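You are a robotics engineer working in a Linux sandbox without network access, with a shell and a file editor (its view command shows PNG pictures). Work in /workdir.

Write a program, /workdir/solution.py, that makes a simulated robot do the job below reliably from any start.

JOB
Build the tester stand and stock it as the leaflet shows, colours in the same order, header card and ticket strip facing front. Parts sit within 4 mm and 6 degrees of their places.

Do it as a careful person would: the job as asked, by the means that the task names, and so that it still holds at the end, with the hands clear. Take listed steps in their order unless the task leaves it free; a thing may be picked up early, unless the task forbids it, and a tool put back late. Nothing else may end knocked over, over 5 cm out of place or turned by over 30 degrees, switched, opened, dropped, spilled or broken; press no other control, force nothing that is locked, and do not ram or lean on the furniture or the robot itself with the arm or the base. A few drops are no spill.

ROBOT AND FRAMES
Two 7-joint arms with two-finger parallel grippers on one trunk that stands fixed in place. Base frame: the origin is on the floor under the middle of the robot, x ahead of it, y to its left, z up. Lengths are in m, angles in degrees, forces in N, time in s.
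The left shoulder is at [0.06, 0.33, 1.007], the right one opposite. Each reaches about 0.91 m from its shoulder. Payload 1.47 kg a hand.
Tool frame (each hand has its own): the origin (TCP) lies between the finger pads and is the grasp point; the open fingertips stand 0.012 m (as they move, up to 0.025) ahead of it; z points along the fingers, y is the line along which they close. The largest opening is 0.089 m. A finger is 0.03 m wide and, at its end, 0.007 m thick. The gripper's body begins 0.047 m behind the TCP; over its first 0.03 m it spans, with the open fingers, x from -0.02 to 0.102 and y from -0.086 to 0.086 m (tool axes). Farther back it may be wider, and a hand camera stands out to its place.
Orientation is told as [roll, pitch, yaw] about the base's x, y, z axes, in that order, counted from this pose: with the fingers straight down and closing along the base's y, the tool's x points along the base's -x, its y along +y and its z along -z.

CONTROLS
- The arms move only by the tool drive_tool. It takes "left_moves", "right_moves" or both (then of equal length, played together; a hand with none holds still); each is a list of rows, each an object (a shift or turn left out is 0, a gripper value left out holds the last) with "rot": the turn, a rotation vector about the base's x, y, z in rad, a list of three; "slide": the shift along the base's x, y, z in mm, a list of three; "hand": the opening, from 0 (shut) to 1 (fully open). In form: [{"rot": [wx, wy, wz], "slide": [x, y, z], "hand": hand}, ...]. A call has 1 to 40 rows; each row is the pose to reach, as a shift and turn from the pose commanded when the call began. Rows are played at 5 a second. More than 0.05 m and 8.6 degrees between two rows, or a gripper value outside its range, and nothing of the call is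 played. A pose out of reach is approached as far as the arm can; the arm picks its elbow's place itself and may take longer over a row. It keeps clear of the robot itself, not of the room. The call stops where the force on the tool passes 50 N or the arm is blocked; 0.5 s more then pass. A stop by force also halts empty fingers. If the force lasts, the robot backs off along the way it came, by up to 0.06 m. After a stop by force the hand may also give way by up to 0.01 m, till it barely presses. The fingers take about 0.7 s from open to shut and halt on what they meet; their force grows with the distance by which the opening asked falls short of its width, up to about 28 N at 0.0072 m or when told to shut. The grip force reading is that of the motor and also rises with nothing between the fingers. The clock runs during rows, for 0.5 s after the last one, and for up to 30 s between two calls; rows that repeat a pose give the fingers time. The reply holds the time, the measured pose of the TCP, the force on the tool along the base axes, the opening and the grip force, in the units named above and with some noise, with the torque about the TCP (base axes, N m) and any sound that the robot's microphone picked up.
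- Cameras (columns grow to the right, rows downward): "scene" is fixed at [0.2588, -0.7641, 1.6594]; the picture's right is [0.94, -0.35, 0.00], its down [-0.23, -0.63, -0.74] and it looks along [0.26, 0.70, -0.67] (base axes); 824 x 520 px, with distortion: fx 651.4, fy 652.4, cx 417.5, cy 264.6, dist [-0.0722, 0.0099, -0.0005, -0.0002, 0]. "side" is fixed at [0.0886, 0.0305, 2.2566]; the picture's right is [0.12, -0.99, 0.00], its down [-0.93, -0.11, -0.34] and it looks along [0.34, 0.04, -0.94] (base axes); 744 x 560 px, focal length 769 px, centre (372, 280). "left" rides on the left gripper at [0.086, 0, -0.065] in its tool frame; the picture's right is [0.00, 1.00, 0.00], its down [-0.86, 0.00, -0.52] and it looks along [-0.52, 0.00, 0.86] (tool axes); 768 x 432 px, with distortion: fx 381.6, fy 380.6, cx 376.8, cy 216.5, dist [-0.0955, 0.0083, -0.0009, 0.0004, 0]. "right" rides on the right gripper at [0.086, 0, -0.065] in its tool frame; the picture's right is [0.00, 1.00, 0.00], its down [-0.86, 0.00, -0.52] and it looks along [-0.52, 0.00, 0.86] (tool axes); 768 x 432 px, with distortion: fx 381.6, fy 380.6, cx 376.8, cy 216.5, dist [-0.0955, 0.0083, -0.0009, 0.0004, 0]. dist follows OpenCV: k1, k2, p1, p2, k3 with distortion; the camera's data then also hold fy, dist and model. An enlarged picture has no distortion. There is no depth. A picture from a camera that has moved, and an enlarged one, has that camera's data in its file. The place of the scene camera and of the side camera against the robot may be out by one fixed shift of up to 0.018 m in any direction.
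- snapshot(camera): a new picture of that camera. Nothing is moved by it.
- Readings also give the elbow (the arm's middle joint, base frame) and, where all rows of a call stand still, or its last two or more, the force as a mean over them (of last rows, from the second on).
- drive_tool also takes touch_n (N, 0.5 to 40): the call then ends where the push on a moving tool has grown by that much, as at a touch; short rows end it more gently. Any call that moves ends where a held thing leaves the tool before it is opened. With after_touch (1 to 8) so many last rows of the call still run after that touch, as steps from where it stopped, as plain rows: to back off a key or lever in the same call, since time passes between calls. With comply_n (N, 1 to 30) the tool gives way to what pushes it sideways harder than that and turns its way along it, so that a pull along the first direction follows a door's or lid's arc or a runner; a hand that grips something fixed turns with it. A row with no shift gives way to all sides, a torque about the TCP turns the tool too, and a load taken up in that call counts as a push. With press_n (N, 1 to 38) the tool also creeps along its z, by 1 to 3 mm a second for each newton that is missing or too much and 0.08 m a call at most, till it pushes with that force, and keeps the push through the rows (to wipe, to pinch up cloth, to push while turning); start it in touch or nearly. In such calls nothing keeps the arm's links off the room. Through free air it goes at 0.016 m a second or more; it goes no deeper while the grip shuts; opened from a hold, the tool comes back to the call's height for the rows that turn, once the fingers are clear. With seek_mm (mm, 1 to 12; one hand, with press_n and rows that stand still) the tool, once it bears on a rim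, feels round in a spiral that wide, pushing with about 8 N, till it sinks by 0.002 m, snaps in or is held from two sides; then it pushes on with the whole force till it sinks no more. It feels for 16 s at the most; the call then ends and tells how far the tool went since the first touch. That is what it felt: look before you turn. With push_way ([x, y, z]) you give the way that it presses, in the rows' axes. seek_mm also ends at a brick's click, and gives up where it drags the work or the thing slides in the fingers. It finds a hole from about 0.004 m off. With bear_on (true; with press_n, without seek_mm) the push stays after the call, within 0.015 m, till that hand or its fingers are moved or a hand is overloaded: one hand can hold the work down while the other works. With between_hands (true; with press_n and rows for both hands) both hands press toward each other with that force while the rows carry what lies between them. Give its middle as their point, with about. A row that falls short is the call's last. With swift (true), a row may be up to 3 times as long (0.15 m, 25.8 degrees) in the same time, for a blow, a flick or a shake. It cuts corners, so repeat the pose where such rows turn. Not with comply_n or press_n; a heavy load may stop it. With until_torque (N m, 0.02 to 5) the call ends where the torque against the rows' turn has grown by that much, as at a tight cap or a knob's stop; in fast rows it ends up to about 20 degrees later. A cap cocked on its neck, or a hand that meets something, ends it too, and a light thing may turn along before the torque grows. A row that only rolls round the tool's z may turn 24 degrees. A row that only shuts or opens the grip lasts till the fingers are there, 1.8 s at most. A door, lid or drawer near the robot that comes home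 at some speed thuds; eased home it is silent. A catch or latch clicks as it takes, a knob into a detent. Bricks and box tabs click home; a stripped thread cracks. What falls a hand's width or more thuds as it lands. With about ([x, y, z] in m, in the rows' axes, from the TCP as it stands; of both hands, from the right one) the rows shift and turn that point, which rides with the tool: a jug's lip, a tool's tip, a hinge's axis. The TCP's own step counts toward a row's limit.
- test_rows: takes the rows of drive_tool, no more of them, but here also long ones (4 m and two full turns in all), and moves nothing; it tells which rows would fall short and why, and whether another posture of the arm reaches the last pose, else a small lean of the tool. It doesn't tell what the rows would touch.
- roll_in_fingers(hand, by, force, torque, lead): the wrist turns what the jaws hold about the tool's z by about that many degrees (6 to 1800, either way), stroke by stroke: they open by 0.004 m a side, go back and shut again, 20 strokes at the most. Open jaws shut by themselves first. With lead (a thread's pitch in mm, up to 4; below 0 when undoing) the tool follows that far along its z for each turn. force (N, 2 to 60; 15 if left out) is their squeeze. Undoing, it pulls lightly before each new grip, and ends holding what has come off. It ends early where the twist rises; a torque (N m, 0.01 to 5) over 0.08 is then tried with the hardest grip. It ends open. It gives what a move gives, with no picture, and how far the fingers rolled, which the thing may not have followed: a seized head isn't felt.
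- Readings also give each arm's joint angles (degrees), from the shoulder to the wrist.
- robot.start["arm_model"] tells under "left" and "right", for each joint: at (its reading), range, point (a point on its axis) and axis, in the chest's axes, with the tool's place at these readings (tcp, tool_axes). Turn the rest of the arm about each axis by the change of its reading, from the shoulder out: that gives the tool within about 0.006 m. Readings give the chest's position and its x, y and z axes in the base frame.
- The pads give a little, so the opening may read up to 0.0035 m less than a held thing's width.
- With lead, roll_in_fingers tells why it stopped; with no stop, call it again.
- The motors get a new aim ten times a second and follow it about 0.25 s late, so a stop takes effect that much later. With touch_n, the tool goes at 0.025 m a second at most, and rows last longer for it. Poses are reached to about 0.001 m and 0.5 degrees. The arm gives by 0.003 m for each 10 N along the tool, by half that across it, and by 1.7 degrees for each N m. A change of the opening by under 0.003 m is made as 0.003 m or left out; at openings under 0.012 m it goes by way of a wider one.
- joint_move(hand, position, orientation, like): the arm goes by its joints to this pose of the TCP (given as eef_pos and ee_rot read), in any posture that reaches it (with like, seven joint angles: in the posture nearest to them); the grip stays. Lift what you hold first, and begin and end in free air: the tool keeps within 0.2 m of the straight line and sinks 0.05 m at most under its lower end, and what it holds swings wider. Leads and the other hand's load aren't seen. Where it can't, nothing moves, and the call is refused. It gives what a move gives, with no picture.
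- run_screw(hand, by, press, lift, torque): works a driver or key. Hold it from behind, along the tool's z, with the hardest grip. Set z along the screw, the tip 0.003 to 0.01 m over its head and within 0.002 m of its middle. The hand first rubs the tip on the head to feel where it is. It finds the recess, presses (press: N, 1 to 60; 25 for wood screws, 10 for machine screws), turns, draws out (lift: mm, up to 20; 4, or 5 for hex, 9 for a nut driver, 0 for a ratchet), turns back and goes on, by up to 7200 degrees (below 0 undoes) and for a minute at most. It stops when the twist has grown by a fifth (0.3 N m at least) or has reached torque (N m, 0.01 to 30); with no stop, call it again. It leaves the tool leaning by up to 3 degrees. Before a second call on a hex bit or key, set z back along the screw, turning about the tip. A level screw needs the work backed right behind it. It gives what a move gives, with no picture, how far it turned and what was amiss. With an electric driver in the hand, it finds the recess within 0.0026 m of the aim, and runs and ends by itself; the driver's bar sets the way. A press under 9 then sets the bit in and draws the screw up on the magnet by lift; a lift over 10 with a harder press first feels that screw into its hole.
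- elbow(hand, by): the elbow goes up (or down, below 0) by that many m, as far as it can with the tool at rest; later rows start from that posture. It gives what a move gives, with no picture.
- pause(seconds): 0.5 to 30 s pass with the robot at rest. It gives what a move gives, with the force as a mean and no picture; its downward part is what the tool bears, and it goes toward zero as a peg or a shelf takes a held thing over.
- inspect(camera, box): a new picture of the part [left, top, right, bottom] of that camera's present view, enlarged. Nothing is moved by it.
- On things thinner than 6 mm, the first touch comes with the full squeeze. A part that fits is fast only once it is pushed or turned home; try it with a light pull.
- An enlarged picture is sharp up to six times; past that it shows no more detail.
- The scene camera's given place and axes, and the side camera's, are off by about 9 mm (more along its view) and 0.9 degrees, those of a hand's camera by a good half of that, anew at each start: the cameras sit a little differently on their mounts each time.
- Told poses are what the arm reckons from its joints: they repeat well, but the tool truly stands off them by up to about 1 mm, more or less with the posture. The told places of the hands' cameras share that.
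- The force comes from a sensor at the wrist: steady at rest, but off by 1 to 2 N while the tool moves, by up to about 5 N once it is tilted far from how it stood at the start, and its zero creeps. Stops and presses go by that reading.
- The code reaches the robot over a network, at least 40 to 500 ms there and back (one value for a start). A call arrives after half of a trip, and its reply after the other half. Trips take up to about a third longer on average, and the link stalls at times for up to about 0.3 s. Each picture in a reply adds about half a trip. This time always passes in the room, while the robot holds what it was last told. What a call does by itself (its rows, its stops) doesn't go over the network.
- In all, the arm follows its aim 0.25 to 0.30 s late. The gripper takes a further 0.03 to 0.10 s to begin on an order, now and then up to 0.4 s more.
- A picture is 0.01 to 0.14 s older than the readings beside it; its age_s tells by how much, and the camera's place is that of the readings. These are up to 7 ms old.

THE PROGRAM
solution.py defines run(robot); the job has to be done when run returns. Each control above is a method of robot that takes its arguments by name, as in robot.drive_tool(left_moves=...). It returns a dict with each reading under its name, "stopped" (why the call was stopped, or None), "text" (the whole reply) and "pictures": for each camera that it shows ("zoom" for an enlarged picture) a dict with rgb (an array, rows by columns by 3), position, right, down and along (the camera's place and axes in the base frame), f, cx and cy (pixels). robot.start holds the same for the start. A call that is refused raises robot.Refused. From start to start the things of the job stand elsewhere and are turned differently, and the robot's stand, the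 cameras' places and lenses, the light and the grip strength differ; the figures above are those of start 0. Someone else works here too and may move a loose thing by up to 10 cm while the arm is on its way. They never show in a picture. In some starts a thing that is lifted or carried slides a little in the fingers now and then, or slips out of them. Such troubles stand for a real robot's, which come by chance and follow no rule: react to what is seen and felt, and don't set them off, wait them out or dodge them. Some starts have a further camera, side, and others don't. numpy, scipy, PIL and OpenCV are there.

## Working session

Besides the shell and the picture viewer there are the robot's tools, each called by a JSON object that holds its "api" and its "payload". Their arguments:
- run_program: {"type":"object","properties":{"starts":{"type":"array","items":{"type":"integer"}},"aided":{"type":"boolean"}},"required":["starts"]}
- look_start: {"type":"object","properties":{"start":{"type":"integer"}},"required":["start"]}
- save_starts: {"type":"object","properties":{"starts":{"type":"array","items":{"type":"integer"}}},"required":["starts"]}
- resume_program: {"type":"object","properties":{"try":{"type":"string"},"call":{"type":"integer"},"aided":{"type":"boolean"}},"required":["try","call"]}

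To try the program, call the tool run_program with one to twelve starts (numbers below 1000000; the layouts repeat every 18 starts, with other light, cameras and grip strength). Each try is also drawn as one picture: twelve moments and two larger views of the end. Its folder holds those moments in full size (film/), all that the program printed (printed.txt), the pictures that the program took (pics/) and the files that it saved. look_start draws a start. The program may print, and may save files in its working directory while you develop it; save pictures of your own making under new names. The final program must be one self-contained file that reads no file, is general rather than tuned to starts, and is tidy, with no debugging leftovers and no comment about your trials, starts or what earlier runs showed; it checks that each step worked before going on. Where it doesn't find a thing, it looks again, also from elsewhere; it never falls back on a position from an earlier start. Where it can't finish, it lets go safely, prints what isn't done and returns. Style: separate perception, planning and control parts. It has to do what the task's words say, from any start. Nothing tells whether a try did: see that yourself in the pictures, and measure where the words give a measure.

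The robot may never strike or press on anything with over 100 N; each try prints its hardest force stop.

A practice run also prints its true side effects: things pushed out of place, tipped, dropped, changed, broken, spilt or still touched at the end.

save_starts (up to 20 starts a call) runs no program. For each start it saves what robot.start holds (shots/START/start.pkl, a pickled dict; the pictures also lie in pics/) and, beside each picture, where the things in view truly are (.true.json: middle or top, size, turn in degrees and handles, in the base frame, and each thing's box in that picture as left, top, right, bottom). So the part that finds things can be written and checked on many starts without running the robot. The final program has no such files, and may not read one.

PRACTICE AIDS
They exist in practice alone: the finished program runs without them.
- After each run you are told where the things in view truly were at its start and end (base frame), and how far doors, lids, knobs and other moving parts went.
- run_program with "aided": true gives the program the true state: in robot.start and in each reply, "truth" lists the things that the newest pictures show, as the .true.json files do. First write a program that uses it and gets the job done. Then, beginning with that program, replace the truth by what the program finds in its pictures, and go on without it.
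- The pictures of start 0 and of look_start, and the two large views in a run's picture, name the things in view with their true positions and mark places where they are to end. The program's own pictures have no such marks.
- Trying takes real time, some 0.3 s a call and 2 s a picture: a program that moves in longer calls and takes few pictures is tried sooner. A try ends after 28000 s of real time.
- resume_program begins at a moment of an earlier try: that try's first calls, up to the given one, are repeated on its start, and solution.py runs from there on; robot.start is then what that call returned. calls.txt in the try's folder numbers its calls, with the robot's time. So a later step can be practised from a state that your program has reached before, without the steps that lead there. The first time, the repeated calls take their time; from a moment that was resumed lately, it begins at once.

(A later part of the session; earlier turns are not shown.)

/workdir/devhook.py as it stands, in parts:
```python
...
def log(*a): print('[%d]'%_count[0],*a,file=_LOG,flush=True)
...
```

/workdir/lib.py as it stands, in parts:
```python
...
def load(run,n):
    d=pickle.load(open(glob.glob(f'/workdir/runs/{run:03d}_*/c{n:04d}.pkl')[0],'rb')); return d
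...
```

```bash
cd /workdir && cat src/50_control.py src/55_moving.py
```

```text
# ======================================================================================
# Control: the arms, the grippers and their cameras
# ======================================================================================

TOUCH = 4.5


class Trouble(Exception):
    """A step did not work."""


class Arm:
    """One arm: its readings, the pose last commanded (aim), what it holds and its camera."""

    def __init__(self, rig, side):
        self.rig, self.side, self.sign = rig, side, 1 if side == "left" else -1
        self.shoulder = np.array([60.0, 330.0 * self.sign, 1007.0])
        self.aim, self.readings_in_aim = self.pose, 1
        self.held, self.in_hand, self.hold, self.held_width = None, None, None, 0.0
        self.mount, self.white = np.eye(4), None
        self.lens = View(rig.readings["pictures"][side])
        self.camera = inverse(self.pose) @ self.lens.told

    def reading(self, name):
        return self.rig.readings[f"{self.side}_{name}"]

    @property
    def pose(self):
        rotation = Rotation.from_euler("xyz", self.reading("ee_rot"), degrees=True).as_matrix()
        return frame(rotation @ FINGERS_DOWN, 1000 * np.array(self.reading("eef_pos")))

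    @property
    def opening(self):
        return 1000 * self.reading("width")

    def body(self):
        return Body(self.side + " hand", gripper_shape(round(self.opening)), self.pose)

    def winding(self):
        """How far the wrist is wound, with the sign that its last joint shows near the stop."""
        joint = self.reading("joint angles")[6] * self.sign
        return joint + wrap(winding(self.shoulder, self.aim) - joint)

    def note_hold(self, part):
        """From now on the part moves with the hand (None: nothing does)."""
        self.held, self.in_hand = part, None if part is None else inverse(self.pose) @ part.pose

    def take(self, body, hold, width):
        """Shut the fingers on a body of this width."""
        self.grip(0)
        if not -3.6 < self.opening - width < 3.0 or self.opening < 1 or distance(self.pose, self.aim) > 5:
            raise Trouble(f"the {body.name} was missed")
        self.note_hold(body)
        self.hold, self.held_width = hold, self.opening

    def let_go(self, spare):
        self.note_hold(None)
        self.grip(self.opening + spare)

    def check_hold(self, stopped=None):
        if self.held is not None and (self.opening < self.held_width - 2 or "left the tool" in (stopped or "")):
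            name = self.held.name
            self.note_hold(None)
            raise Trouble(f"the {name} slipped out of the fingers")

    def _row(self, pose, opening):
        row = {"slide": (pose[:3, 3] - self.aim[:3, 3]).tolist(), "rot": rotvec_between(self.aim, pose).tolist()}
        if opening is not None:
            row["hand"] = float(np.clip(opening / FULL_OPENING, 0, 1))
        return row

    def play(self, poses, opening=None, **options):
        """Run through these poses, one a row. Returns why it was stopped early, or None."""
        poses, stopped, short = list(poses), None, False
        while poses and not stopped and not short:
            count = 1
            while count < min(len(poses), 40) and angle_between(self.aim, poses[count]) < 170:
                count += 1
            batch, poses = poses[:count], poses[count:]
            rows = {self.side + "_moves": [self._row(pose, opening) for pose in batch]}
            stopped = self.rig.call("drive_tool", **rows, **options)["stopped"]
            pressed, resting = "press_n" in options, batch[-1] is self.aim
            off_aim = distance(self.pose, batch[-1]) > 5 or angle_between(self.pose, batch[-1]) > 3
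            short = off_aim and not (stopped or pressed or resting)
            if stopped and "touch_n" in options:
                self.aim, self.readings_in_aim = nearest_on([self.aim] + batch, self.pose), 2
            elif stopped or short or pressed:
                self.aim, self.readings_in_aim = self.pose, 1
            else:
                self.aim = batch[-1]
        if self.held is not None:
            self.held.pose = self.pose @ self.in_hand
        for arm in self.rig.arms:
            arm.check_hold(stopped if arm is self else None)
        if short:
            raise Trouble(f"the {self.side} arm fell short")
        return stopped

    def line_to(self, *goals, step=40.0):
        poses, start, wound = [], self.aim, self.winding()
        for goal in goals:
            leg, wound = path(self.shoulder, start, goal, wound, step)
            poses, start = poses + leg, goal
        return poses + [start]

    def move(self, *goals, opening=None, step=40.0):
        """Go through free air, in straight lines, to each of the goals. The joints stick a little, so the
        tool scatters round the commanded pose; the mean of the readings keeps the aim true to that."""
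        stopped = self.play(self.line_to(*goals, step=step), opening)
        if stopped:
            raise Trouble(f"the {self.side} arm was stopped: {stopped}")
        self.readings_in_aim = min(self.readings_in_aim + 1, 8)
        self.aim = between(self.aim, self.pose, 1 / self.readings_in_aim)

    def feel_to(self, *goals, force=TOUCH, step=5.0):
        """Go slowly to each of the goals; returns whether a touch ended the move."""
        return bool(self.play(self.line_to(*goals, step=step), touch_n=force))

    def grip(self, opening):
        self.play([self.aim], opening)

    def aim_at(self, points, pad):
        return self.look(self.box_round(points, pad))

    def box_round(self, points, pad):
        """The part of the camera's view (left, top, right, bottom) that shows the points and a pad (mm) round them."""
        self.lens.pose = self.pose @ self.camera @ self.mount
        pixels, pad = self.lens.project(points), pad * self.lens.scale_at(points).mean()
        return np.clip([pixels.min(0) - pad, pixels.max(0) + pad], 0, self.lens.size).ravel()

    def look(self, box=None):
        """A picture of the hand's camera, or an enlarged part of its view."""
        if box is None:
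            picture = self.rig.call("snapshot", camera=self.side)["pictures"][self.side]
        else:
            picture = self.rig.call("inspect", camera=self.side, box=[int(edge) for edge in box])["pictures"]["zoom"]
        view = View(picture, self.mount, self.white)
        view.blockers = [arm.body() for arm in self.rig.arms]
        return view


class Rig:
    """The robot with its latest readings."""

    def __init__(self, robot):
        self.robot, self.readings = robot, robot.start
        self.arms = self.left, self.right = Arm(self, "left"), Arm(self, "right")

    def other(self, arm):
        return self.right if arm is self.left else self.left

    def holder(self):
        return next((arm for arm in self.arms if arm.held is not None), None)

    def call(self, control, **arguments):
        try:
            reply = getattr(self.robot, control)(**arguments)
        except self.robot.Refused as refusal:
            raise Trouble(f"{control} was refused: {refusal}") from refusal
        if "left_eef_pos" in reply:
            self.readings = reply
        return reply




def overview(y, x=560):
    """High over the table, with the camera looking about straight down."""
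    return tool_pose((x, y, 1080), 180, -40)


class Mover:
    """Moves the arms round everything that is known."""

    def __init__(self, rig, scene):
        self.rig, self.scene = rig, scene

    def travel(self, arm, goal, opening=None):
        load = [hand_at(max(arm.opening, opening or 0))]
        load += [arm.held.at(arm.in_hand)] if arm.held else []
        waypoints = route(arm, goal, load, self.scene.obstacles(arm.held) + [self.rig.other(arm).body()], self.scene.table)
        if waypoints is None:
            raise Trouble(f"there is no free way for the {arm.side} hand")
        if opening is not None and opening > arm.opening + 3 and len(waypoints) > 1:
            arm.move(waypoints.pop(0))
        arm.move(*waypoints, opening=opening)

    def park(self, arm, beyond=0.0):
        """Take the hand out to its own side, well beyond this y."""
        y = arm.sign * np.clip(arm.sign * beyond + 260, 380, 620)
        if arm.held:
            goal = tool_pose((450, y, 980), swing_and_yaw(arm.aim)[1])
            if distance(arm.aim, goal) > 5:
                self.travel(arm, goal if strain(arm.shoulder, goal) < 1 else tool_pose(goal[:3, 3], -90 * arm.sign))
        elif distance(arm.aim, overview(y)) > 5:
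            self.travel(arm, overview(y), FULL_OPENING)

    def make_room(self, arm, place):
        """Get the other hand out of the way if it is near this place or beyond it."""
        other = self.rig.other(arm)
        if other.sign * (other.aim[1, 3] - place[1]) < 200:
            self.park(other, place[1])

    def withdraw(self, arm):
        """Lift the hand gently out of whatever it is at."""
        if arm.held is None and 1 < arm.opening < 75 and arm.reading("gripper_force") > 5:
            arm.grip(arm.opening + 10)
        load = [hand_at(arm.opening)] + ([arm.held.at(arm.in_hand)] if arm.held else [])
        for _ in range(4):
            if clearance(load, arm.aim, self.scene.obstacles(arm.held), self.scene.table + 60) >= MARGIN:
                return
            arm.feel_to(within_reach(arm.shoulder, raised(arm.aim, 35), FULL_STRETCH), force=12)

    def get_clear(self):
        """Lift both hands and take them out to their sides. One may have to go before the other can."""
        for last in (False, True):
            for arm in sorted(self.rig.arms, key=lambda arm: -arm.sign * arm.aim[1, 3]):
                try:
                    self.withdraw(arm)
                    self.park(arm)
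                except Trouble:
                    if last:
                        raise
```

```bash
cd /workdir && cat src/25_parts.py; sed -n 1,135p src/45_routes.py
```

```text
# Part frames: x along the stand (to the right as seen from its front), y to the back, z up from the foot.
COLOURS = ("red", "yellow", "green", "blue", "purple")
HOLES = np.arange(-2, 3) * 36.0
SIDE_X = 102.0
TRAY_RIM = 16.0
PAD_THICKNESS = 7.0
PARTS_TRAY_FRONT = -97.0
LEAFLET_DOT_HEIGHT, LEAFLET_DOT_PITCH = 52.0, 13.75
SIDE_OUTLINE = [(-56, 0), (56, 0), (56, 112), (51.4, 112), (51.4, 92), (46.8, 92), (46.8, 112), (40, 112), (40, 72),
                (24, 72), (24, 84), (8, 84), (8, 72), (-8, 72), (-8, 38), (-24, 38), (-24, 50), (-40, 50), (-40, 38),
                (-56, 38)]


def block_shape(length, depth, height, colour, pitch):
    shape, x, y = Shape(colour), length / 2, depth / 2
    shape.painted_box((-x, -y, 0), (x, y, height), pitch)
    shape.prism([(-x, -y, 0), (x, -y, 0), (x, y, 0), (-x, y, 0)], height * Z)
    return shape


def plinth_shape():
    shape = block_shape(240, 140, 18, "teal", 40)
    for x in (-SIDE_X, SIDE_X):
        shape.opening((x - 3.6, x + 3.6), (-50.6, 62.6), 18, 12)
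    shape.opening((-60.8, 60.8), (-62.7, -57.3), 18, 12)
    shape.opening((-90.8, 90.8), (4.2, 39.8), 18, 6)
    return shape


def side_shape():
    shape = Shape("wood")
    shape.prism([(-3, y, z) for y, z in SIDE_OUTLINE], 6 * X)
    for (front, back), (low, high) in (((-56, -8), (0, 38)), ((-40, -24), (38, 50)), ((-8, 56), (0, 72)),
                                       ((8, 24), (72, 84)), ((40, 56), (72, 112))):
        shape.painted_box((-3, front, low), (3, back, high), 20)
    return shape


def shelf_shape(hole):
    shape = Shape("white")
    shape.box((-116, -21, 0), (116, 21, 6))
    shape.prism([(-116, -21, 0), (116, -21, 0), (116, 21, 0), (-116, 21, 0)], 6 * Z)
    for z, face in ((6, Z), (0, -Z)):
        rails = [(x, y, z) for x in spots(-116, 116, 22) for y in (-17, 17)]
        webs = [(x + sign * (hole / 2 + 2), 0, z) for x in HOLES for sign in (-1, 1)]
        shape.paint("white", rails + webs, 250 * face)
        for x in HOLES:
            shape.circle((x, 0, z), hole / 2, face, "white", 6)
    for x in (-SIDE_X, SIDE_X):
        shape.opening((x - 4.05, x + 4.05), (-8.85, 8.85), 6, 6)
    return shape


def header_shape():
    shape = Shape("teal")
    notches = [(x + dx, z) for x in (-SIDE_X, SIDE_X) for dx, z in ((-3.5, 0), (-3.5, 12), (3.5, 12), (3.5, 0))]
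    shape.prism([(x, 2, z) for x, z in [(-116, 0)] + notches + [(116, 0), (116, 80), (-116, 80)]], -4 * Y)
    shape.painted_box((-116, -2, 0), (116, 2, 80), 26)
    return shape


def round_shape(colour, cylinders):
    """Cylinders on one another, each given as (radius, low, high, colour)."""
    shape = Shape(colour)
    for cylinder in cylinders:
        shape.cylinder(*cylinder)
    for (radius, low, high, paint), face in ((cylinders[0], -Z), (cylinders[-1], Z)):
        shape.paint(paint, (high if face[2] > 0 else low) * Z + 0.6 * radius * ring(6), 0.52 * radius ** 2 * face)
    return shape


def bottle_shape(colour):
    shape = round_shape(colour, [(12.8, 0, 41, colour), (13.1, 41, 62, colour), (10, 67, 86, "white")])
    shape.circle(1.0 * Z, 12.9, -Z, colour)
    shape.band(10.2, 68.3, Z)
    shape.circle(86 * Z, 9.5, Z, "white")
    return shape


def balm_shape(colour):
    shape = round_shape(colour, [(10, 0, 8.5, "white"), (9.6, 8.5, 33, colour), (9.9, 33, 68, colour)])
    shape.circle(0 * Z, 9.65, -Z, "white")
    shape.band(9.7, 8.6, -Z)
    shape.circle(67.7 * Z, 9.7, Z, colour)
    return shape


def tray_shape(half, front, back, inserts):
    """A tray with its rim and with inserts, each given as (low corner, high corner)."""
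    shape = Shape()
    shape.box((-half, front, 0), (half, back, 4))
    for x in (-half, half - 3):
        shape.box((x, front, 0), (x + 3, back, TRAY_RIM))
    for y in (front, back - 3):
        shape.box((-half, y, 0), (half, y + 3, TRAY_RIM))
    for low, high in inserts:
        shape.box(low, high)
    return shape


def parts_tray_shape():
    """Its origin lies under the middle of the low shelf."""
    bearers = [((x - 5, -29, 0), (x + 5, 103, 20)) for x in (-53, 53)]
    blocks = [(x, 126) for x in (-102, -30, 30, 102)] + [(x, 163) for x in (-74, 74)]
    holders = [((x - 8, y - 9, 0), (x + 8, y + 9, 20)) for x, y in blocks]
    return tray_shape(137, PARTS_TRAY_FRONT - 1.5, 184, bearers + holders)


def stock_tray_shape():
    """Its origin lies under the middle of the ticket strip."""
    holders = [((x - 8, -8, 0), (x + 8, 8, 16)) for x in (-42, 42)]
    return tray_shape(131, -32, 158, holders + [((-118, 40, 0), (118, 142, 20))])


def leaflet_shape():
    """Its origin lies at the middle of the row of dots."""
    shape = Shape()
    shape.box((-370, -5, -60), (60, 10, 255), turn(X, -29))
    shape.colours.update(CUES)
    return shape


@lru_cache(maxsize=None)
def gripper_shape(opening):
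    shape = Shape()
    tip = fingertip_reach(opening)
    half = opening / 2
    for sign in (-1, 1):
        side = turn(Z, 90 - 90 * sign)
        shape.box((-15.5, half, tip - 41), (15.5, half + PAD_THICKNESS, tip), side)
        shape.box((-8, half + PAD_THICKNESS, tip - 41), (8, half + 14, tip - 9), side)
        shape.box((-14, min(half + 2, 30), -50), (14, half + 19, tip - 41), side)
        shape.box((-8, half + 10, -90), (8, np.interp(opening, (0, 22, 44, 89), (53, 64, 73, 87)), tip - 54), side)
    shape.box((-26, -54, -160), (26, 54, -47))
    shape.box((-48, -48, -290), (48, 48, -160))
    shape.box((-58, -30, -120), (-26, 30, -78))
    shape.box((26, -15, -115), (75, 15, -80))
    shape.box((72, -22, -105), (112, 22, -56))
    return shape


def fingertip_reach(opening):
    return np.interp(opening, (0, 22, 44, 66, 89), (24.5, 25, 23.3, 19.3, 12))


@dataclass(frozen=True)
class Grip:
    """A way to hold a part: the tool's pose in the part's frame, the part's thickness between the fingers,
    how much worse than the best way this is, and how far short the fingertips may stop on what it lies on."""

    hold: np.ndarray
    width: float
    cost: float
    slack: float = 0.0


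def grips(tips, yaws, width, pitches=(0, 10, -10, 20, -20)):
    """Grips from above, for all of these points that the fingertips reach to and yaws (both best first)."""
    return [Grip(tool_pose(tip, yaw, pitch) @ shift(z=-fingertip_reach(width)), width,
                 1.5 * (k > 0) + 0.5 * (k + rank) + abs(pitch) / 5)
            for (k, tip), (rank, yaw), pitch in itertools.product(enumerate(tips), enumerate(yaws), pitches)]


def lying_grips(points, depth, width, stances, yaws, slack):
    """Grips on a part that lies in one of these stances; the fingertips reach this far below one of the points."""
    from_above = grips([(0, 0, 0)], yaws, width, (0, 10, -10, 20, -20, 35, -35))
    return [Grip(shift(*point) @ inverse(stance) @ shift(z=-depth) @ grip.hold, width, 10 + k + 2 * grip.cost, slack)
            for (k, point), stance, grip in itertools.product(enumerate(points), stances, from_above)]


@dataclass(eq=False)
class Part(Body):
    """A body that goes on the stand.

    seat: its pose in the plinth's frame; poise: its pose, from there, when it is let go;
    entry: how far above that it meets its guides; anchors: (name, point in the plinth's frame) of the
    parts that guide it; turns: the yaws under which it stays the same; falls: the ways it can lie
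    when it has fallen over, and rescues: the grips on it then; rests: the heights above the
    table that it may stand at; stood: its pose when it last stood upright; misses: how often it caught
    on its guides."""

    name: str
    shape: Shape
    seat: np.ndarray
    entry: float
    grips: list
    turns: tuple = (0,)
    anchors: tuple = ()
    falls: tuple = ()
    rescues: tuple = ()
    rests: tuple = (0, 4)
    poise: np.ndarray = None
    printed: bool = False
    pose: np.ndarray = None
    stood: np.ndarray = None
    misses: int = 0


def parts_in_order(colours):
    """The leaflet's steps 2 to 6, with the stock's colours from left to right."""
    def on_sides(y, z):
        return ("left side", (-SIDE_X, y, z)), ("right side", (SIDE_X, y, z))

    def along(xs, zs):
        return [(x, 0, z) for z in zs for x in xs]

    ends, across, round_about = (0, 180), (90, 270), tuple(range(0, 360, 15))
    on_face, on_flank = (turn(X, -90), turn(X, 90)), (turn(Y, 90), turn(Y, -90))
    parts = [Part("riser", block_shape(180, 34, 33, "wood", 22), shift(0, 22, 12), 6,
                  grips(along((0, 40, -40), (16, 24)), ends, 34), ends)]
    parts += [Part(name, side_shape(), shift(x, 6, 6), 12, grips([(0, 14, 50)], across, 6) + grips([(0, -32, 22)], across, 6, (20, -20)),
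                   falls=on_flank,
                   rescues=(lying_grips([(0, -32, 25)], 4, 50, on_flank, across, 4) + lying_grips([(0, 24, 62)], 4, 64, on_flank, ends, 4)
                            + lying_grips([(0, 48, 96)], 4, 16, on_flank, ends, 4)))
              for name, x in (("right side", SIDE_X), ("left side", -SIDE_X))]
    parts += [Part(name, shelf_shape(hole), shift(0, y, z), 12, grips(along((0, 30, -30), (deep, 1)), ends, 42), ends,
                   on_sides(y, z + 12), rests=(0, 4, 20))
              for name, hole, y, z, deep in (("low shelf", 21.7, -26, 44, -5.5), ("high shelf", 28, 22, 78, -9))]
    stock = list(zip(colours, HOLES))[::-1]
    parts += [Part(colour + " bottle", bottle_shape(colour), shift(x, 22, 45), 39, grips([(0, 0, 69)], ends, 20), round_about,
                   (("high shelf", (x, 22, 84)),), on_face[:1], lying_grips(along([0], (30, 18, 40)), 7, 26, on_flank[:1], ends, 5),
                   rests=(0, 4, 6))
              for colour, x in stock]
    clear_of_neighbour, clear_of_shelf = shift(z=5), shift(0, 0.5, 5.5) @ turn(X, 9)
    parts += [Part(colour + " balm", balm_shape(colour), shift(x, -26, 18), 27, grips([(0, 0, 51)], [90], 19.5), round_about,
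                   (("low shelf", (x, -26, 50)),), on_face[:1], lying_grips(along([0], (22, 12)), 6, 19.5, on_flank[:1], ends, 4),
                   rests=(0, 4, 6), poise=clear_of_neighbour) for colour, x in stock]
    parts += [Part("ticket strip", block_shape(120, 4, 32, "gold", 14), shift(0, -60, 6), 6.8,
                   grips(along((0, 30, -30), [18]), ends, 4), falls=on_face[:1],
                   rescues=lying_grips(along((43, -43, 20, -20), [16]), 3, 32, on_face, ends, 4),
                   poise=clear_of_shelf, printed=True),
              Part("header card", header_shape(), shift(0, 55.1, 86), 32, grips(along((0, 35, -35), [58]), ends, 4),
                   anchors=on_sides(55.1, 118), falls=on_face[:1],
                   rescues=lying_grips(along((45, -45, 20, -20, 75, -75), [40]), 3, 80, on_face, ends, 4), printed=True)]
    return parts


def within_reach(shoulder, pose, limit=FULL_STRETCH - 6):
    """The pose, drawn level toward the shoulder as far as the arm needs."""
    inward = unit((shoulder - pose[:3, 3]) * (1, 1, 0))
    for _ in range(80):
        if stretch(shoulder, pose) <= limit:
            break
        pose = shift(*3 * inward) @ pose
    return pose


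def strain(shoulder, *poses):
    """0 where the arm is at ease in all these poses, more near its limits, infinite beyond them."""
    stretched = max(stretch(shoulder, pose) for pose in poses)
    wound = max(abs(winding(shoulder, pose)) for pose in poses)
    folded = min(np.linalg.norm((pose[:3, 3] - 247 * pose[:3, 2] - shoulder)[:2]) for pose in poses)
    if stretched > FULL_STRETCH or wound > FULL_WINDING or folded < 140:
        return np.inf
    return max(0.0, stretched - EASY_STRETCH) / 10 + max(0.0, wound - 145) / 10


def clearance(load, pose, obstacles, table, enough=MARGIN):
    """The least gap of the load (bodies given in the tool's frame) when the tool is at this pose."""
    bodies = [body.at(pose @ body.pose) for body in load]
    return min(min(body.gap_to(obstacles, enough), body.corners()[:, 2].min() - table) for body in bodies)


def hand_at(opening):
    return Body("hand", gripper_shape(round(opening)), np.eye(4))


def route(arm, goal, load, obstacles, table):
    """Waypoints to the goal: a straight line if that is free, else up, across and down. Far moves
    pass above the height of the stock, in case some of it has been moved."""
    def gap(start, end, wound, floor=table):
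        poses, wound = path(arm.shoulder, start, end, wound, 20.0)
        return min(clearance(load, pose, obstacles, floor) for pose in poses), wound

    floor = table + (CRUISE - MARGIN) * (np.linalg.norm((goal - arm.aim)[:2, 3]) > 50)
    ends = [clearance(load, pose, obstacles, table) for pose in (arm.aim, goal)]
    if gap(arm.aim, goal, arm.winding(), floor)[0] >= MARGIN:
        return [goal]
    for height in np.arange(min(arm.aim[2, 3], goal[2, 3]) + 15, 1150, 15):
        up, down = (within_reach(arm.shoulder, shift(z=max(0, height - pose[2, 3])) @ pose) for pose in (arm.aim, goal))
        crossing, wound = gap(up, down, path(arm.shoulder, arm.aim, up, arm.winding(), 20.0)[1], floor)
        if (crossing >= MARGIN and gap(arm.aim, up, arm.winding())[0] >= min(ends[0] - 4, 4)
                and gap(down, goal, wound)[0] >= min(ends[1] - 1, 4)):
            return [up, down, goal]
    return None


def vantages(scene, arm, target, lean, away):
    """The poses from which the arm's camera can look at the target, in their order round it."""
    poses = [vantage(arm.shoulder, target, yaw, lean, away) for yaw in range(0, 360, 15)]
    poses = [pose for pose in poses if strain(arm.shoulder, pose) < 1
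             and clearance([hand_at(FULL_OPENING)], pose, scene.obstacles(), scene.table, 40) >= 40]
    return sorted(poses, key=lambda pose: winding(arm.shoulder, pose))


@dataclass
class Grasp:
    """Which arm takes a part how; pose is the part's, among those that look alike, and
    approach is the tool's pose in the part's frame while the fingers are still open."""

    arm: object
    pose: np.ndarray
    grip: Grip
    approach: np.ndarray
    opening: float = 0.0


def approaches(pose, grip):
    """The hold itself and, for a plate that leans, the hold set upright: shutting the fingers then rights the plate."""
    lean = np.degrees(np.arcsin(np.clip((pose @ grip.hold)[2, 1], -1, 1)))
    if grip.width > 8 or abs(lean) < 3:
        return [grip.hold]
    return [grip.hold, grip.hold @ shift(z=PAD_MIDDLE) @ turn(X, np.clip(lean, -10, 10)) @ shift(z=-PAD_MIDDLE)]


def roomiest(scene, part, options):
    """Of these (cost, grasp), the one that is best when the room for the open fingers counts too."""
    best, best_cost, obstacles = None, np.inf, scene.obstacles(part)
    for cost, grasp in sorted(options, key=lambda option: option[0]):
        deepest = grasp.pose @ grasp.approach
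        tool = raised(deepest, grasp.grip.slack)
        for spare in (14, 8):
            if cost >= best_cost:
                return best
            opening = min(grasp.grip.width + spare, FULL_OPENING)
            hand = [hand_at(opening)]
            below = clearance([hand_at(grasp.grip.width + spare / 2)], tool, [], scene.table, 1)
            gap = min(clearance(hand, raised(tool, up), obstacles, -np.inf, 8) for up in (0, 20, 45))
            total = cost + (8 - gap) / 2 + (14 - spare) / 4 - clearance(hand, deepest, obstacles, scene.table, 0)
            if min(gap, below) > 0.3 and total < best_cost:
                best, best_cost = replace(grasp, opening=opening), total
    return best


def placing_cost(scene, part, grip, arm):
    """A grip's cost, with that of reaching the stand with it and of the stand's being in the hand's way."""
    if lean_of(grip.hold) > MOST_LEAN:
        return grip.cost
    tool = scene.release_of(part) @ grip.hold
    return grip.cost + strain(arm.shoulder, tool) + max(0.0, 1 - clearance([hand_at(grip.width + 4)], tool, scene.stand(), scene.table, 1))


def nudge_after(misses):
    """How far to aim aside, along and across a part that has caught on its guides: on a widening spiral."""
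    step = misses % 12
    return 0.42 * np.sqrt(step) * np.array([np.cos(0.74 + 2.4 * step), np.sin(0.74 + 2.4 * step)])


def release_spare(scene, arm):
    """How much wider the fingers open to let go, given the room beside them."""
    return 8 if clearance([hand_at(arm.opening + 8)], arm.pose, scene.stand(), scene.table, 1) > 0 else 4


def righting_poses(scene, part, arm):
    """The poses between which the shut fingertips draw the top edge of a leaning plate to its place.
    The hand keeps to the front, clear of the shelf."""
    place, top = scene.place_of(part), part.shape.sizes[2] * Z
    _, lean, height = carry(inverse(place) @ part.pose, top)
    options = [[place @ shift(0, y - 4, height) @ turn(X, 9) @ tool_pose((0, 0, fingertip_reach(0)), yaw) for y in (lean, 0)]
               for yaw in (0, 180)]
    return min(options, key=lambda poses: strain(arm.shoulder, *poses))


def choose_grasp(scene, part, arms):
    """The grasp that suits both where the part is and where it goes; None if there is none."""
    options = []
    for grip, arm in itertools.product([*part.grips, *part.rescues], arms):
        poses = [part.pose @ turn(Z, angle) for angle in part.turns]
        poses = [pose for pose in poses if lean_of(pose @ grip.hold) < MOST_LEAN]
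        cost = placing_cost(scene, part, grip, arm) if poses else np.inf
        for pose in poses:
            for rank, approach in enumerate(approaches(pose, grip)):
```

```bash
cd /workdir && grep -h "settled ticket strip" runs/02[0-8]_start*/log.txt | awk '{print}' | wc -l; for f in runs/0{19,20,21,22,23,24,26,27,28}_start*/log.txt; do if grep -q "settled ticket" $f; then echo "$(echo $f | cut -d/ -f2) $(grep -m1 -o 'SEAT ticket strip [a-z]*' $f | cut -d' ' -f4) $(grep 'settled ticket\|RIGHT_UP' $f | sed -E 's/.*RIGHT_UP/R/; s/.*off \[[^|]*\|([^ ]*) .*(t[0-9]+)$/\1:\2/; s/.*off \[[^|]*\|([^ ]*) .*/\1/' | tr '\n' ' ')"; fi; done
```

```text
152
021_start11 right 8.0:t8 R -0.4:t0 2.2:t0 
021_start12 right 8.3:t8 R -0.2:t0 4.0:t0 
021_start14 right 5.3:t7 R 1.6:t0 0.8:t0 
021_start2 right 8.2:t8 R 1.9:t0 1.8:t0 
021_start3 right 8.3:t8 R -0.3:t0 -0.7:t0 
021_start5 right 5.3:t8 R -0.2:t0 7.4:t0 
021_start7 right 5.5:t8 R 0.2:t0 0.4:t0 
021_start9 right 7.6:t8 R 2.2:t0 1.5:t0 
023_start36 right 9.0:t8 R -0.4:t0 0.1:t0 
023_start37 right 5.3:t8 R -1.1:t0 0.0:t0 
023_start40 right 8.2:t8 R -0.4:t0 0.5:t0 
023_start42 right 5.0:t8 R 1.8:t0 -0.4:t0 
023_start44 right 4.9:t8 R 2.3:t0 3.0:t0 
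023_start46 right 9.7:t8 R -0.6:t0 0.3:t0 
023_start49 right 5.1:t8 R 1.9:t0 -3.2:t0 
023_start51 right 4.5:t8 R 7.4:t8 R -0.3:t0 2.9:t0 
023_start52 right 5.7:t8 R -0.3:t0 0.2:t0 
023_start53 right 5.4:t8 R -2.0:t0 2.8:t0 
024_start0 right 8.3:t8 R R 8.9:t8 R R 8.3:t8 R -0.8:t0 0.1:t0 
024_start15 right 4.7:t8 R 4.0:t8 
024_start4 right 5.4:t8 R 3.3:t0 
024_start6 right 8.6:t8 R 0.5:t0 
024_start8 right 7.7:t8 R 0.3:t0 
026_start54 right 9.0:t8 R -0.5:t0 3.1:t0 
026_start56 right 5.5:t8 R -3.2:t0 0.2:t0 
026_start63 right 8.4:t8 R 0.1:t0 0.4:t0 
026_start65 right 7.4:t7 R -0.4:t0 0.3:t0 
026_start66 right 8.4:t8 R -0.5:t0 0.4:t0 
026_start68 right 5.2:t8 R -0.1:t0 -0.0:t0 
026_start70 right 8.6:t8 R 2.4:t0 -0.2:t0 
026_start71 right 8.5:t8 R 0.1:t0 3.1:t0 
026_start73 right 8.4:t8 R 2.3:t0 0.2:t0 
027_start54 right 8.5:t8 R -0.6:t0 -0.1:t0 
027_start59 right 8.5:t8 R -0.4:t0 0.0:t0 
027_start65 right 9.3:t8 R -0.5:t0 0.1:t0 
027_start74 right 8.8:t8 R -0.1:t0 3.2:t0 
027_start77 right 8.0:t8 R -3.9:t0 3.0:t0 
027_start80 right 6.8:t5 R 0.0:t0 2.7:t0 
027_start83 right 9.0:t8 R -0.3:t0 2.9:t0 
027_start86 right 5.7:t8 R -0.3:t0 -0.1:t0 
028_start100 right 5.8:t7 R 0.1:t0 0.5:t0 
028_start103 right 8.3:t8 R 8.4:t8 
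028_start88 right 9.5:t8 R -1.0:t0 0.0:t0 
028_start91 right 9.3:t8 R -0.2:t0 0.1:t0 
028_start92 right 4.9:t8 R 5.1:t8 R 5.1:t8 R 6.9:t8 R 1.3:t8 7.7:t8 
028_start93 right 8.2:t8 R 
028_start96 right 8.3:t8 R -3.6:t0 -0.3:t0 
```

```bash
cd /workdir && cat > t40.py <<'E'
import sys,pickle,glob,re
import numpy as np
np.set_printoptions(precision=2,suppress=True,linewidth=200)
def meta(d):
    f=open(d+'/meta.pkl','rb'); out=[]
    while True:
        try: out.append(pickle.load(f))
        except EOFError: return out
        except Exception: return out
for d in sorted(glob.glob('runs/02[3-9]_start*')+glob.glob('runs/03*_start*')):
    try: raw=open(d+'/raw.txt').read()
    except Exception: continue
    ns=[int(m) for m in re.findall(r'^# (\d+) drive_tool .*press_n',raw,re.M)]
    if not ns: continue
    M={r['n']:r for r in meta(d)}
    for n in ns:
        side='left' if re.search(r'^# %d drive_tool \{.left'%n,raw,re.M) else 'right'
        def strip(k,step):
            while k in M:
                t=[t for t in M[k]['truth'] if 'strip' in t['name']]
                if t and 'k' in M[k]: return t[0]
                k+=step
        a,b=strip(n,-1),strip(n+1,1)
        if a is None or b is None: continue
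        p0,p1=[1000*np.array(M[k]['readings'][side+'_eef_pos']) for k in (n-1,n)]
        c=1000*np.array(a['centre'])
        print(d[5:],n,side,'touch',(p0-c),'moved',p1-p0,'rot',np.array(M[n]['readings'][side+'_ee_rot']).round(0),'F',M[n]['readings'][side+'_wrist_force'],'x %.0f y %.0f'%(c[0],c[1]),a['tilt'],'->',b['tilt'])
E
python3 t40.py
```

```text
023_start36 436 right touch [-9.7 -0.9 39.5] moved [4.6 0.5 0. ] rot [  9.   0. -89.] F [-0.2, 1.1, 2.7] x 339 y 91 8 -> 0
023_start37 435 right touch [-10.7  -1.1  39. ] moved [4.6 0.2 0.2] rot [  9.   0. -89.] F [0.0, 0.7, 1.8] x 338 y 50 8 -> 0
023_start40 459 right touch [-9.   0.3 39. ] moved [4.3 0.  0.2] rot [  9.   0. -90.] F [-0.2, -0.6, 3.0] x 338 y 49 8 -> 0
023_start42 431 right touch [-8.1  0.2 39.1] moved [3.7 0.4 0.2] rot [  9.  -0. -91.] F [-0.5, -1.7, 3.7] x 338 y 93 8 -> 0
023_start44 440 right touch [-8.7  1.4 39.5] moved [4.  0.5 0.1] rot [  9.   0. -91.] F [-0.1, -1.2, 2.8] x 339 y 53 8 -> 0
023_start46 478 left touch [-9.9 -0.6 39.5] moved [ 4.4  0.1 -0.1] rot [-9.  0. 91.] F [-1.6, -0.1, 4.4] x 369 y -39 8 -> 0
023_start49 516 right touch [-10.4   0.8  39. ] moved [4.5 0.  0.2] rot [  9.   0. -91.] F [-0.3, 0.1, 3.2] x 339 y 88 8 -> 0
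023_start51 426 right touch [-7.3 -1.  39.3] moved [ 2.6 -0.1  0.2] rot [  9.   0. -90.] F [-0.9, 0.3, 3.3] x 339 y 52 8 -> 8
023_start51 433 right touch [-9.1 -0.6 39.1] moved [4.3 0.3 0.4] rot [  9.   0. -90.] F [-0.8, -0.5, 3.5] x 339 y 52 8 -> 0
023_start52 422 right touch [-10.1  -0.6  39.5] moved [ 4.2 -0.1  0.3] rot [  9.   0. -89.] F [-0.5, 0.5, 2.8] x 339 y 88 8 -> 0
023_start53 446 right touch [-10.9  -0.2  39.4] moved [3.8 0.  0. ] rot [  9.   0. -90.] F [-0.5, 0.4, 3.1] x 369 y -34 8 -> 0
024_start0 695 left touch [-8.7  0.9 39.4] moved [1.6 0.1 0.1] rot [  9.   0. -89.] F [1.1, 1.8, 1.8] x 339 y 86 8 -> 8
024_start0 726 left touch [-9.8  0.8 39.3] moved [ 2.9 -0.3  0.1] rot [  9.   0. -90.] F [0.9, 2.3, 3.8] x 339 y 86 8 -> 8
024_start0 733 left touch [-9.5 -0.4 39.4] moved [3.5 0.3 0. ] rot [  9.   0. -89.] F [1.0, 2.3, 3.9] x 339 y 86 8 -> 0
024_start15 213 right touch [-9.3 -3.8 39.1] moved [2.6 0.2 0.1] rot [  9.  -0. -91.] F [-0.3, -0.8, 2.5] x 338 y 49 8 -> 8
024_start4 256 right touch [-9.9 -1.7 38.3] moved [3.6 0.4 0.2] rot [  9.   0. -89.] F [-0.2, -0.5, 2.7] x 339 y 47 8 -> 0
024_start6 248 right touch [-10.4  -2.8  39.1] moved [4.9 0.3 0.3] rot [  9.  -0. -91.] F [0.7, -1.7, 3.3] x 338 y 90 8 -> 0
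024_start8 246 right touch [-10.8  -1.1  39.5] moved [4.6 0.  0.5] rot [  9.   0. -92.] F [-0.4, -1.1, 3.5] x 338 y 51 8 -> 0
025_start13 1109 right touch [-7.8  1.9 39.3] moved [4.4 0.3 0.3] rot [  9.  -0. -90.] F [-0.1, 0.3, 2.4] x 338 y 93 8 -> 0
025_start15 614 right touch [-10.3  -2.   38.4] moved [ 3.4 -0.4  0.4] rot [  9.   0. -91.] F [0.4, 0.2, 2.2] x 339 y 50 8 -> 0
025_start4 578 right touch [-9.4 -1.  39.7] moved [4.3 0.3 0.2] rot [  9.   0. -90.] F [-0.5, -0.6, 2.9] x 338 y 47 8 -> 0
025_start6 750 right touch [-10.5  -0.3  39.1] moved [ 4.2 -0.6  0.3] rot [  9.   0. -91.] F [1.6, -1.3, 3.6] x 338 y 90 8 -> 0
026_start54 576 right touch [-8.6 -1.4 39.6] moved [4.2 0.6 0.3] rot [  9.  -0. -89.] F [-0.9, -1.3, 2.7] x 339 y 86 8 -> 0
026_start56 446 right touch [-9.2 -0.2 38.8] moved [3.8 0.  0.3] rot [  9.  -0. -90.] F [0.1, -1.3, 3.6] x 368 y -41 8 -> 0
026_start63 433 right touch [-7.5  1.4 39.8] moved [4.1 0.2 0.3] rot [  9.   0. -90.] F [0.2, 0.5, 3.7] x 338 y 45 8 -> 0
026_start65 486 right touch [-10.6   0.1  39.2] moved [ 3.7 -0.3  0.3] rot [  9.  -0. -90.] F [-0.7, -0.9, 2.9] x 339 y 44 7 -> 0
026_start66 431 right touch [-7.9  0.1 39.4] moved [3.8 0.7 0.2] rot [  9.   0. -89.] F [-0.2, 0.6, 1.9] x 338 y 43 8 -> 0
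026_start68 431 right touch [-10.1  -1.4  39.1] moved [3.8 0.6 0.3] rot [  9.  -0. -91.] F [-1.1, -1.2, 3.3] x 339 y 50 8 -> 0
026_start70 468 left touch [-10.1  -2.9  39.1] moved [ 4.6 -0.1  0.3] rot [  9.   0. -90.] F [-1.1, 0.8, 3.0] x 339 y 90 8 -> 0
026_start71 423 right touch [-8.4 -0.7 39.6] moved [4.8 0.2 0.4] rot [  9.   0. -90.] F [-0.1, -0.5, 3.1] x 368 y -38 8 -> 0
026_start73 462 right touch [-7.5  2.1 39.6] moved [5.1 0.4 0.1] rot [  9.   0. -90.] F [-0.6, -0.5, 4.7] x 339 y 52 8 -> 0
027_start54 457 right touch [-7.6 -0.7 40.1] moved [ 4.  -0.3  0.5] rot [  9.   0. -90.] F [-1.0, -0.1, 3.0] x 339 y 90 8 -> 0
027_start59 454 right touch [-10.3   0.4  39.8] moved [4.1 0.1 0.3] rot [  9.   0. -91.] F [0.6, -1.1, 3.1] x 370 y 11 8 -> 0
027_start65 456 right touch [-10.6   0.2  39. ] moved [3.7 0.2 0.4] rot [  9.  -0. -89.] F [-0.2, -0.9, 2.6] x 339 y 48 8 -> 0
027_start74 442 right touch [-7.5  0.  39.3] moved [ 3.9 -0.4  0.3] rot [  9.   0. -89.] F [-0.6, -0.4, 3.5] x 369 y -42 8 -> 0
027_start77 432 right touch [-8.7 -0.7 39.2] moved [ 3.9 -0.1  0.3] rot [  9.   0. -91.] F [-0.8, -0.3, 3.1] x 370 y 11 8 -> 0
027_start80 437 right touch [-8.4 -0.7 39.3] moved [ 2.9  0.2 -0.2] rot [  9.   0. -92.] F [-0.4, -1.2, 2.6] x 339 y 55 5 -> 0
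027_start83 439 right touch [-8.3  0.  39.6] moved [ 4.8 -0.3  0.2] rot [  9.   0. -89.] F [-0.6, -0.4, 2.7] x 338 y 48 8 -> 0
027_start86 473 right touch [-9.4  0.4 39.6] moved [ 4.3 -0.2  0. ] rot [  9.   0. -90.] F [-0.4, -0.1, 2.9] x 339 y 52 8 -> 0
028_start100 455 right touch [-10.1  -1.6  39.2] moved [4.  0.4 0.5] rot [  9.   0. -90.] F [-0.5, -0.7, 3.2] x 370 y -42 7 -> 0
028_start88 460 right touch [-10.    0.8  39.1] moved [ 4.4 -0.1  0.2] rot [  9.  -0. -89.] F [-0.4, 0.0, 2.7] x 338 y 88 8 -> 0
028_start91 443 right touch [-10.2  -0.6  39.8] moved [5.1 0.  0.5] rot [  9.   0. -89.] F [-0.1, -0.5, 3.3] x 339 y 48 8 -> 0
028_start92 434 right touch [-7.7 -2.1 39.2] moved [ 2.7  0.1 -0.1] rot [  9.   0. -90.] F [-0.5, -0.7, 3.4] x 369 y -42 8 -> 8
028_start92 441 right touch [-8.5 -2.3 38.9] moved [2.1 0.7 0.1] rot [  9.   0. -90.] F [-0.5, -1.2, 3.3] x 369 y -42 8 -> 8
028_start92 448 right touch [-8.4 -1.7 38.8] moved [2.9 0.3 0.1] rot [  9.  -0. -90.] F [-0.4, -1.1, 3.0] x 369 y -42 8 -> 8
028_start92 505 right touch [-9.8 -1.3 38.5] moved [2.1 0.2 0.1] rot [  9.   0. -90.] F [-0.7, -0.1, 3.1] x 369 y -41 8 -> 8
028_start96 428 right touch [-10.4  -0.8  39.5] moved [4.  0.4 0.2] rot [  9.   0. -91.] F [0.0, -2.2, 4.5] x 339 y 92 8 -> 0
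```

```bash
cd /workdir && cat > t41.py <<'E'
import sys,glob,re
import numpy as np
rows=[]
for d in sorted(glob.glob('runs/02[1-9]_start*')+glob.glob('runs/03*_start*')):
    try: L=open(d+'/log.txt').read().split('\n')
    except Exception: continue
    final=False
    for l in L:
        if 'FAULTS?' in l: final=True
        if 'faults' in l: final=False
        m=re.search(r'\[(\d+)\]   settled ticket strip (\w+) m(\S+) off \[(\S+) (\S+) (\S+)\|(\S+) (\S+) (\S+)\].* t(\d+)$',l)
        if m:
            n,ok,me,x,y,z,rx,ry,rz,t=m.groups()
            rows.append((int(t),final,-float(y)+32*np.sin(np.radians(float(rx))),float(y),float(rx),d[5:],n,me))
for t in sorted({r[0] for r in rows}):
    for final in (False,True):
        R=sorted([r for r in rows if r[0]==t and r[1]==final],key=lambda r:r[2])
        if R: print('true',t,'final' if final else 'seat',len(R),' '.join('%.1f'%r[2] for r in R))
print([ (r[5],r[6],round(r[2],1),r[3],r[4]) for r in rows if (r[0]==0 and abs(r[2])>1.5) or (r[0]>6 and r[2]<2.6)])
E
python3 t41.py
```

```text
true 0 seat 47 -1.5 -1.5 -1.1 -0.9 -0.8 -0.7 -0.5 -0.4 -0.3 -0.3 -0.2 -0.2 -0.2 -0.2 -0.2 -0.2 -0.2 -0.2 -0.1 -0.1 -0.1 -0.1 -0.1 -0.0 0.0 0.0 0.0 0.1 0.1 0.1 0.2 0.2 0.2 0.3 0.4 0.5 0.5 0.6 0.6 0.7 0.8 0.8 0.9 1.1 1.4 1.4 1.5
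true 0 final 44 -1.7 -0.6 -0.5 -0.4 -0.4 -0.3 -0.2 -0.2 -0.2 -0.1 0.0 0.1 0.1 0.1 0.1 0.1 0.2 0.2 0.2 0.3 0.3 0.3 0.3 0.3 0.4 0.4 0.4 0.4 0.4 0.4 0.5 0.6 0.7 0.7 0.7 0.7 0.7 0.8 0.8 0.8 0.9 1.4 2.3 2.6
true 5 seat 1 3.5
true 7 seat 3 3.4 3.6 3.9
true 8 seat 55 2.3 2.3 2.7 3.0 3.0 3.1 3.1 3.2 3.7 3.7 3.7 3.8 3.8 3.9 3.9 3.9 4.0 4.0 4.0 4.0 4.2 4.2 4.2 4.2 4.2 4.2 4.2 4.2 4.2 4.3 4.3 4.3 4.3 4.3 4.3 4.4 4.4 4.4 4.5 4.5 4.5 4.6 4.6 4.6 4.6 4.6 4.6 4.7 4.7 4.7 4.8 4.9 4.9 4.9 5.2
true 8 final 2 4.0 4.9
[('021_start12', '490', np.float64(2.3), -0.1, 4.0), ('021_start5', '477', np.float64(2.6), 1.5, 7.4), ('024_start15', '207', np.float64(2.3), 0.3, 4.7), ('024_start15', '216', np.float64(2.3), -0.1, 4.0), ('024_start4', '259', np.float64(1.5), 0.3, 3.3), ('025_start13', '1211', np.float64(-1.7), -0.4, -3.7), ('028_start96', '431', np.float64(-1.5), -0.5, -3.6)]
```

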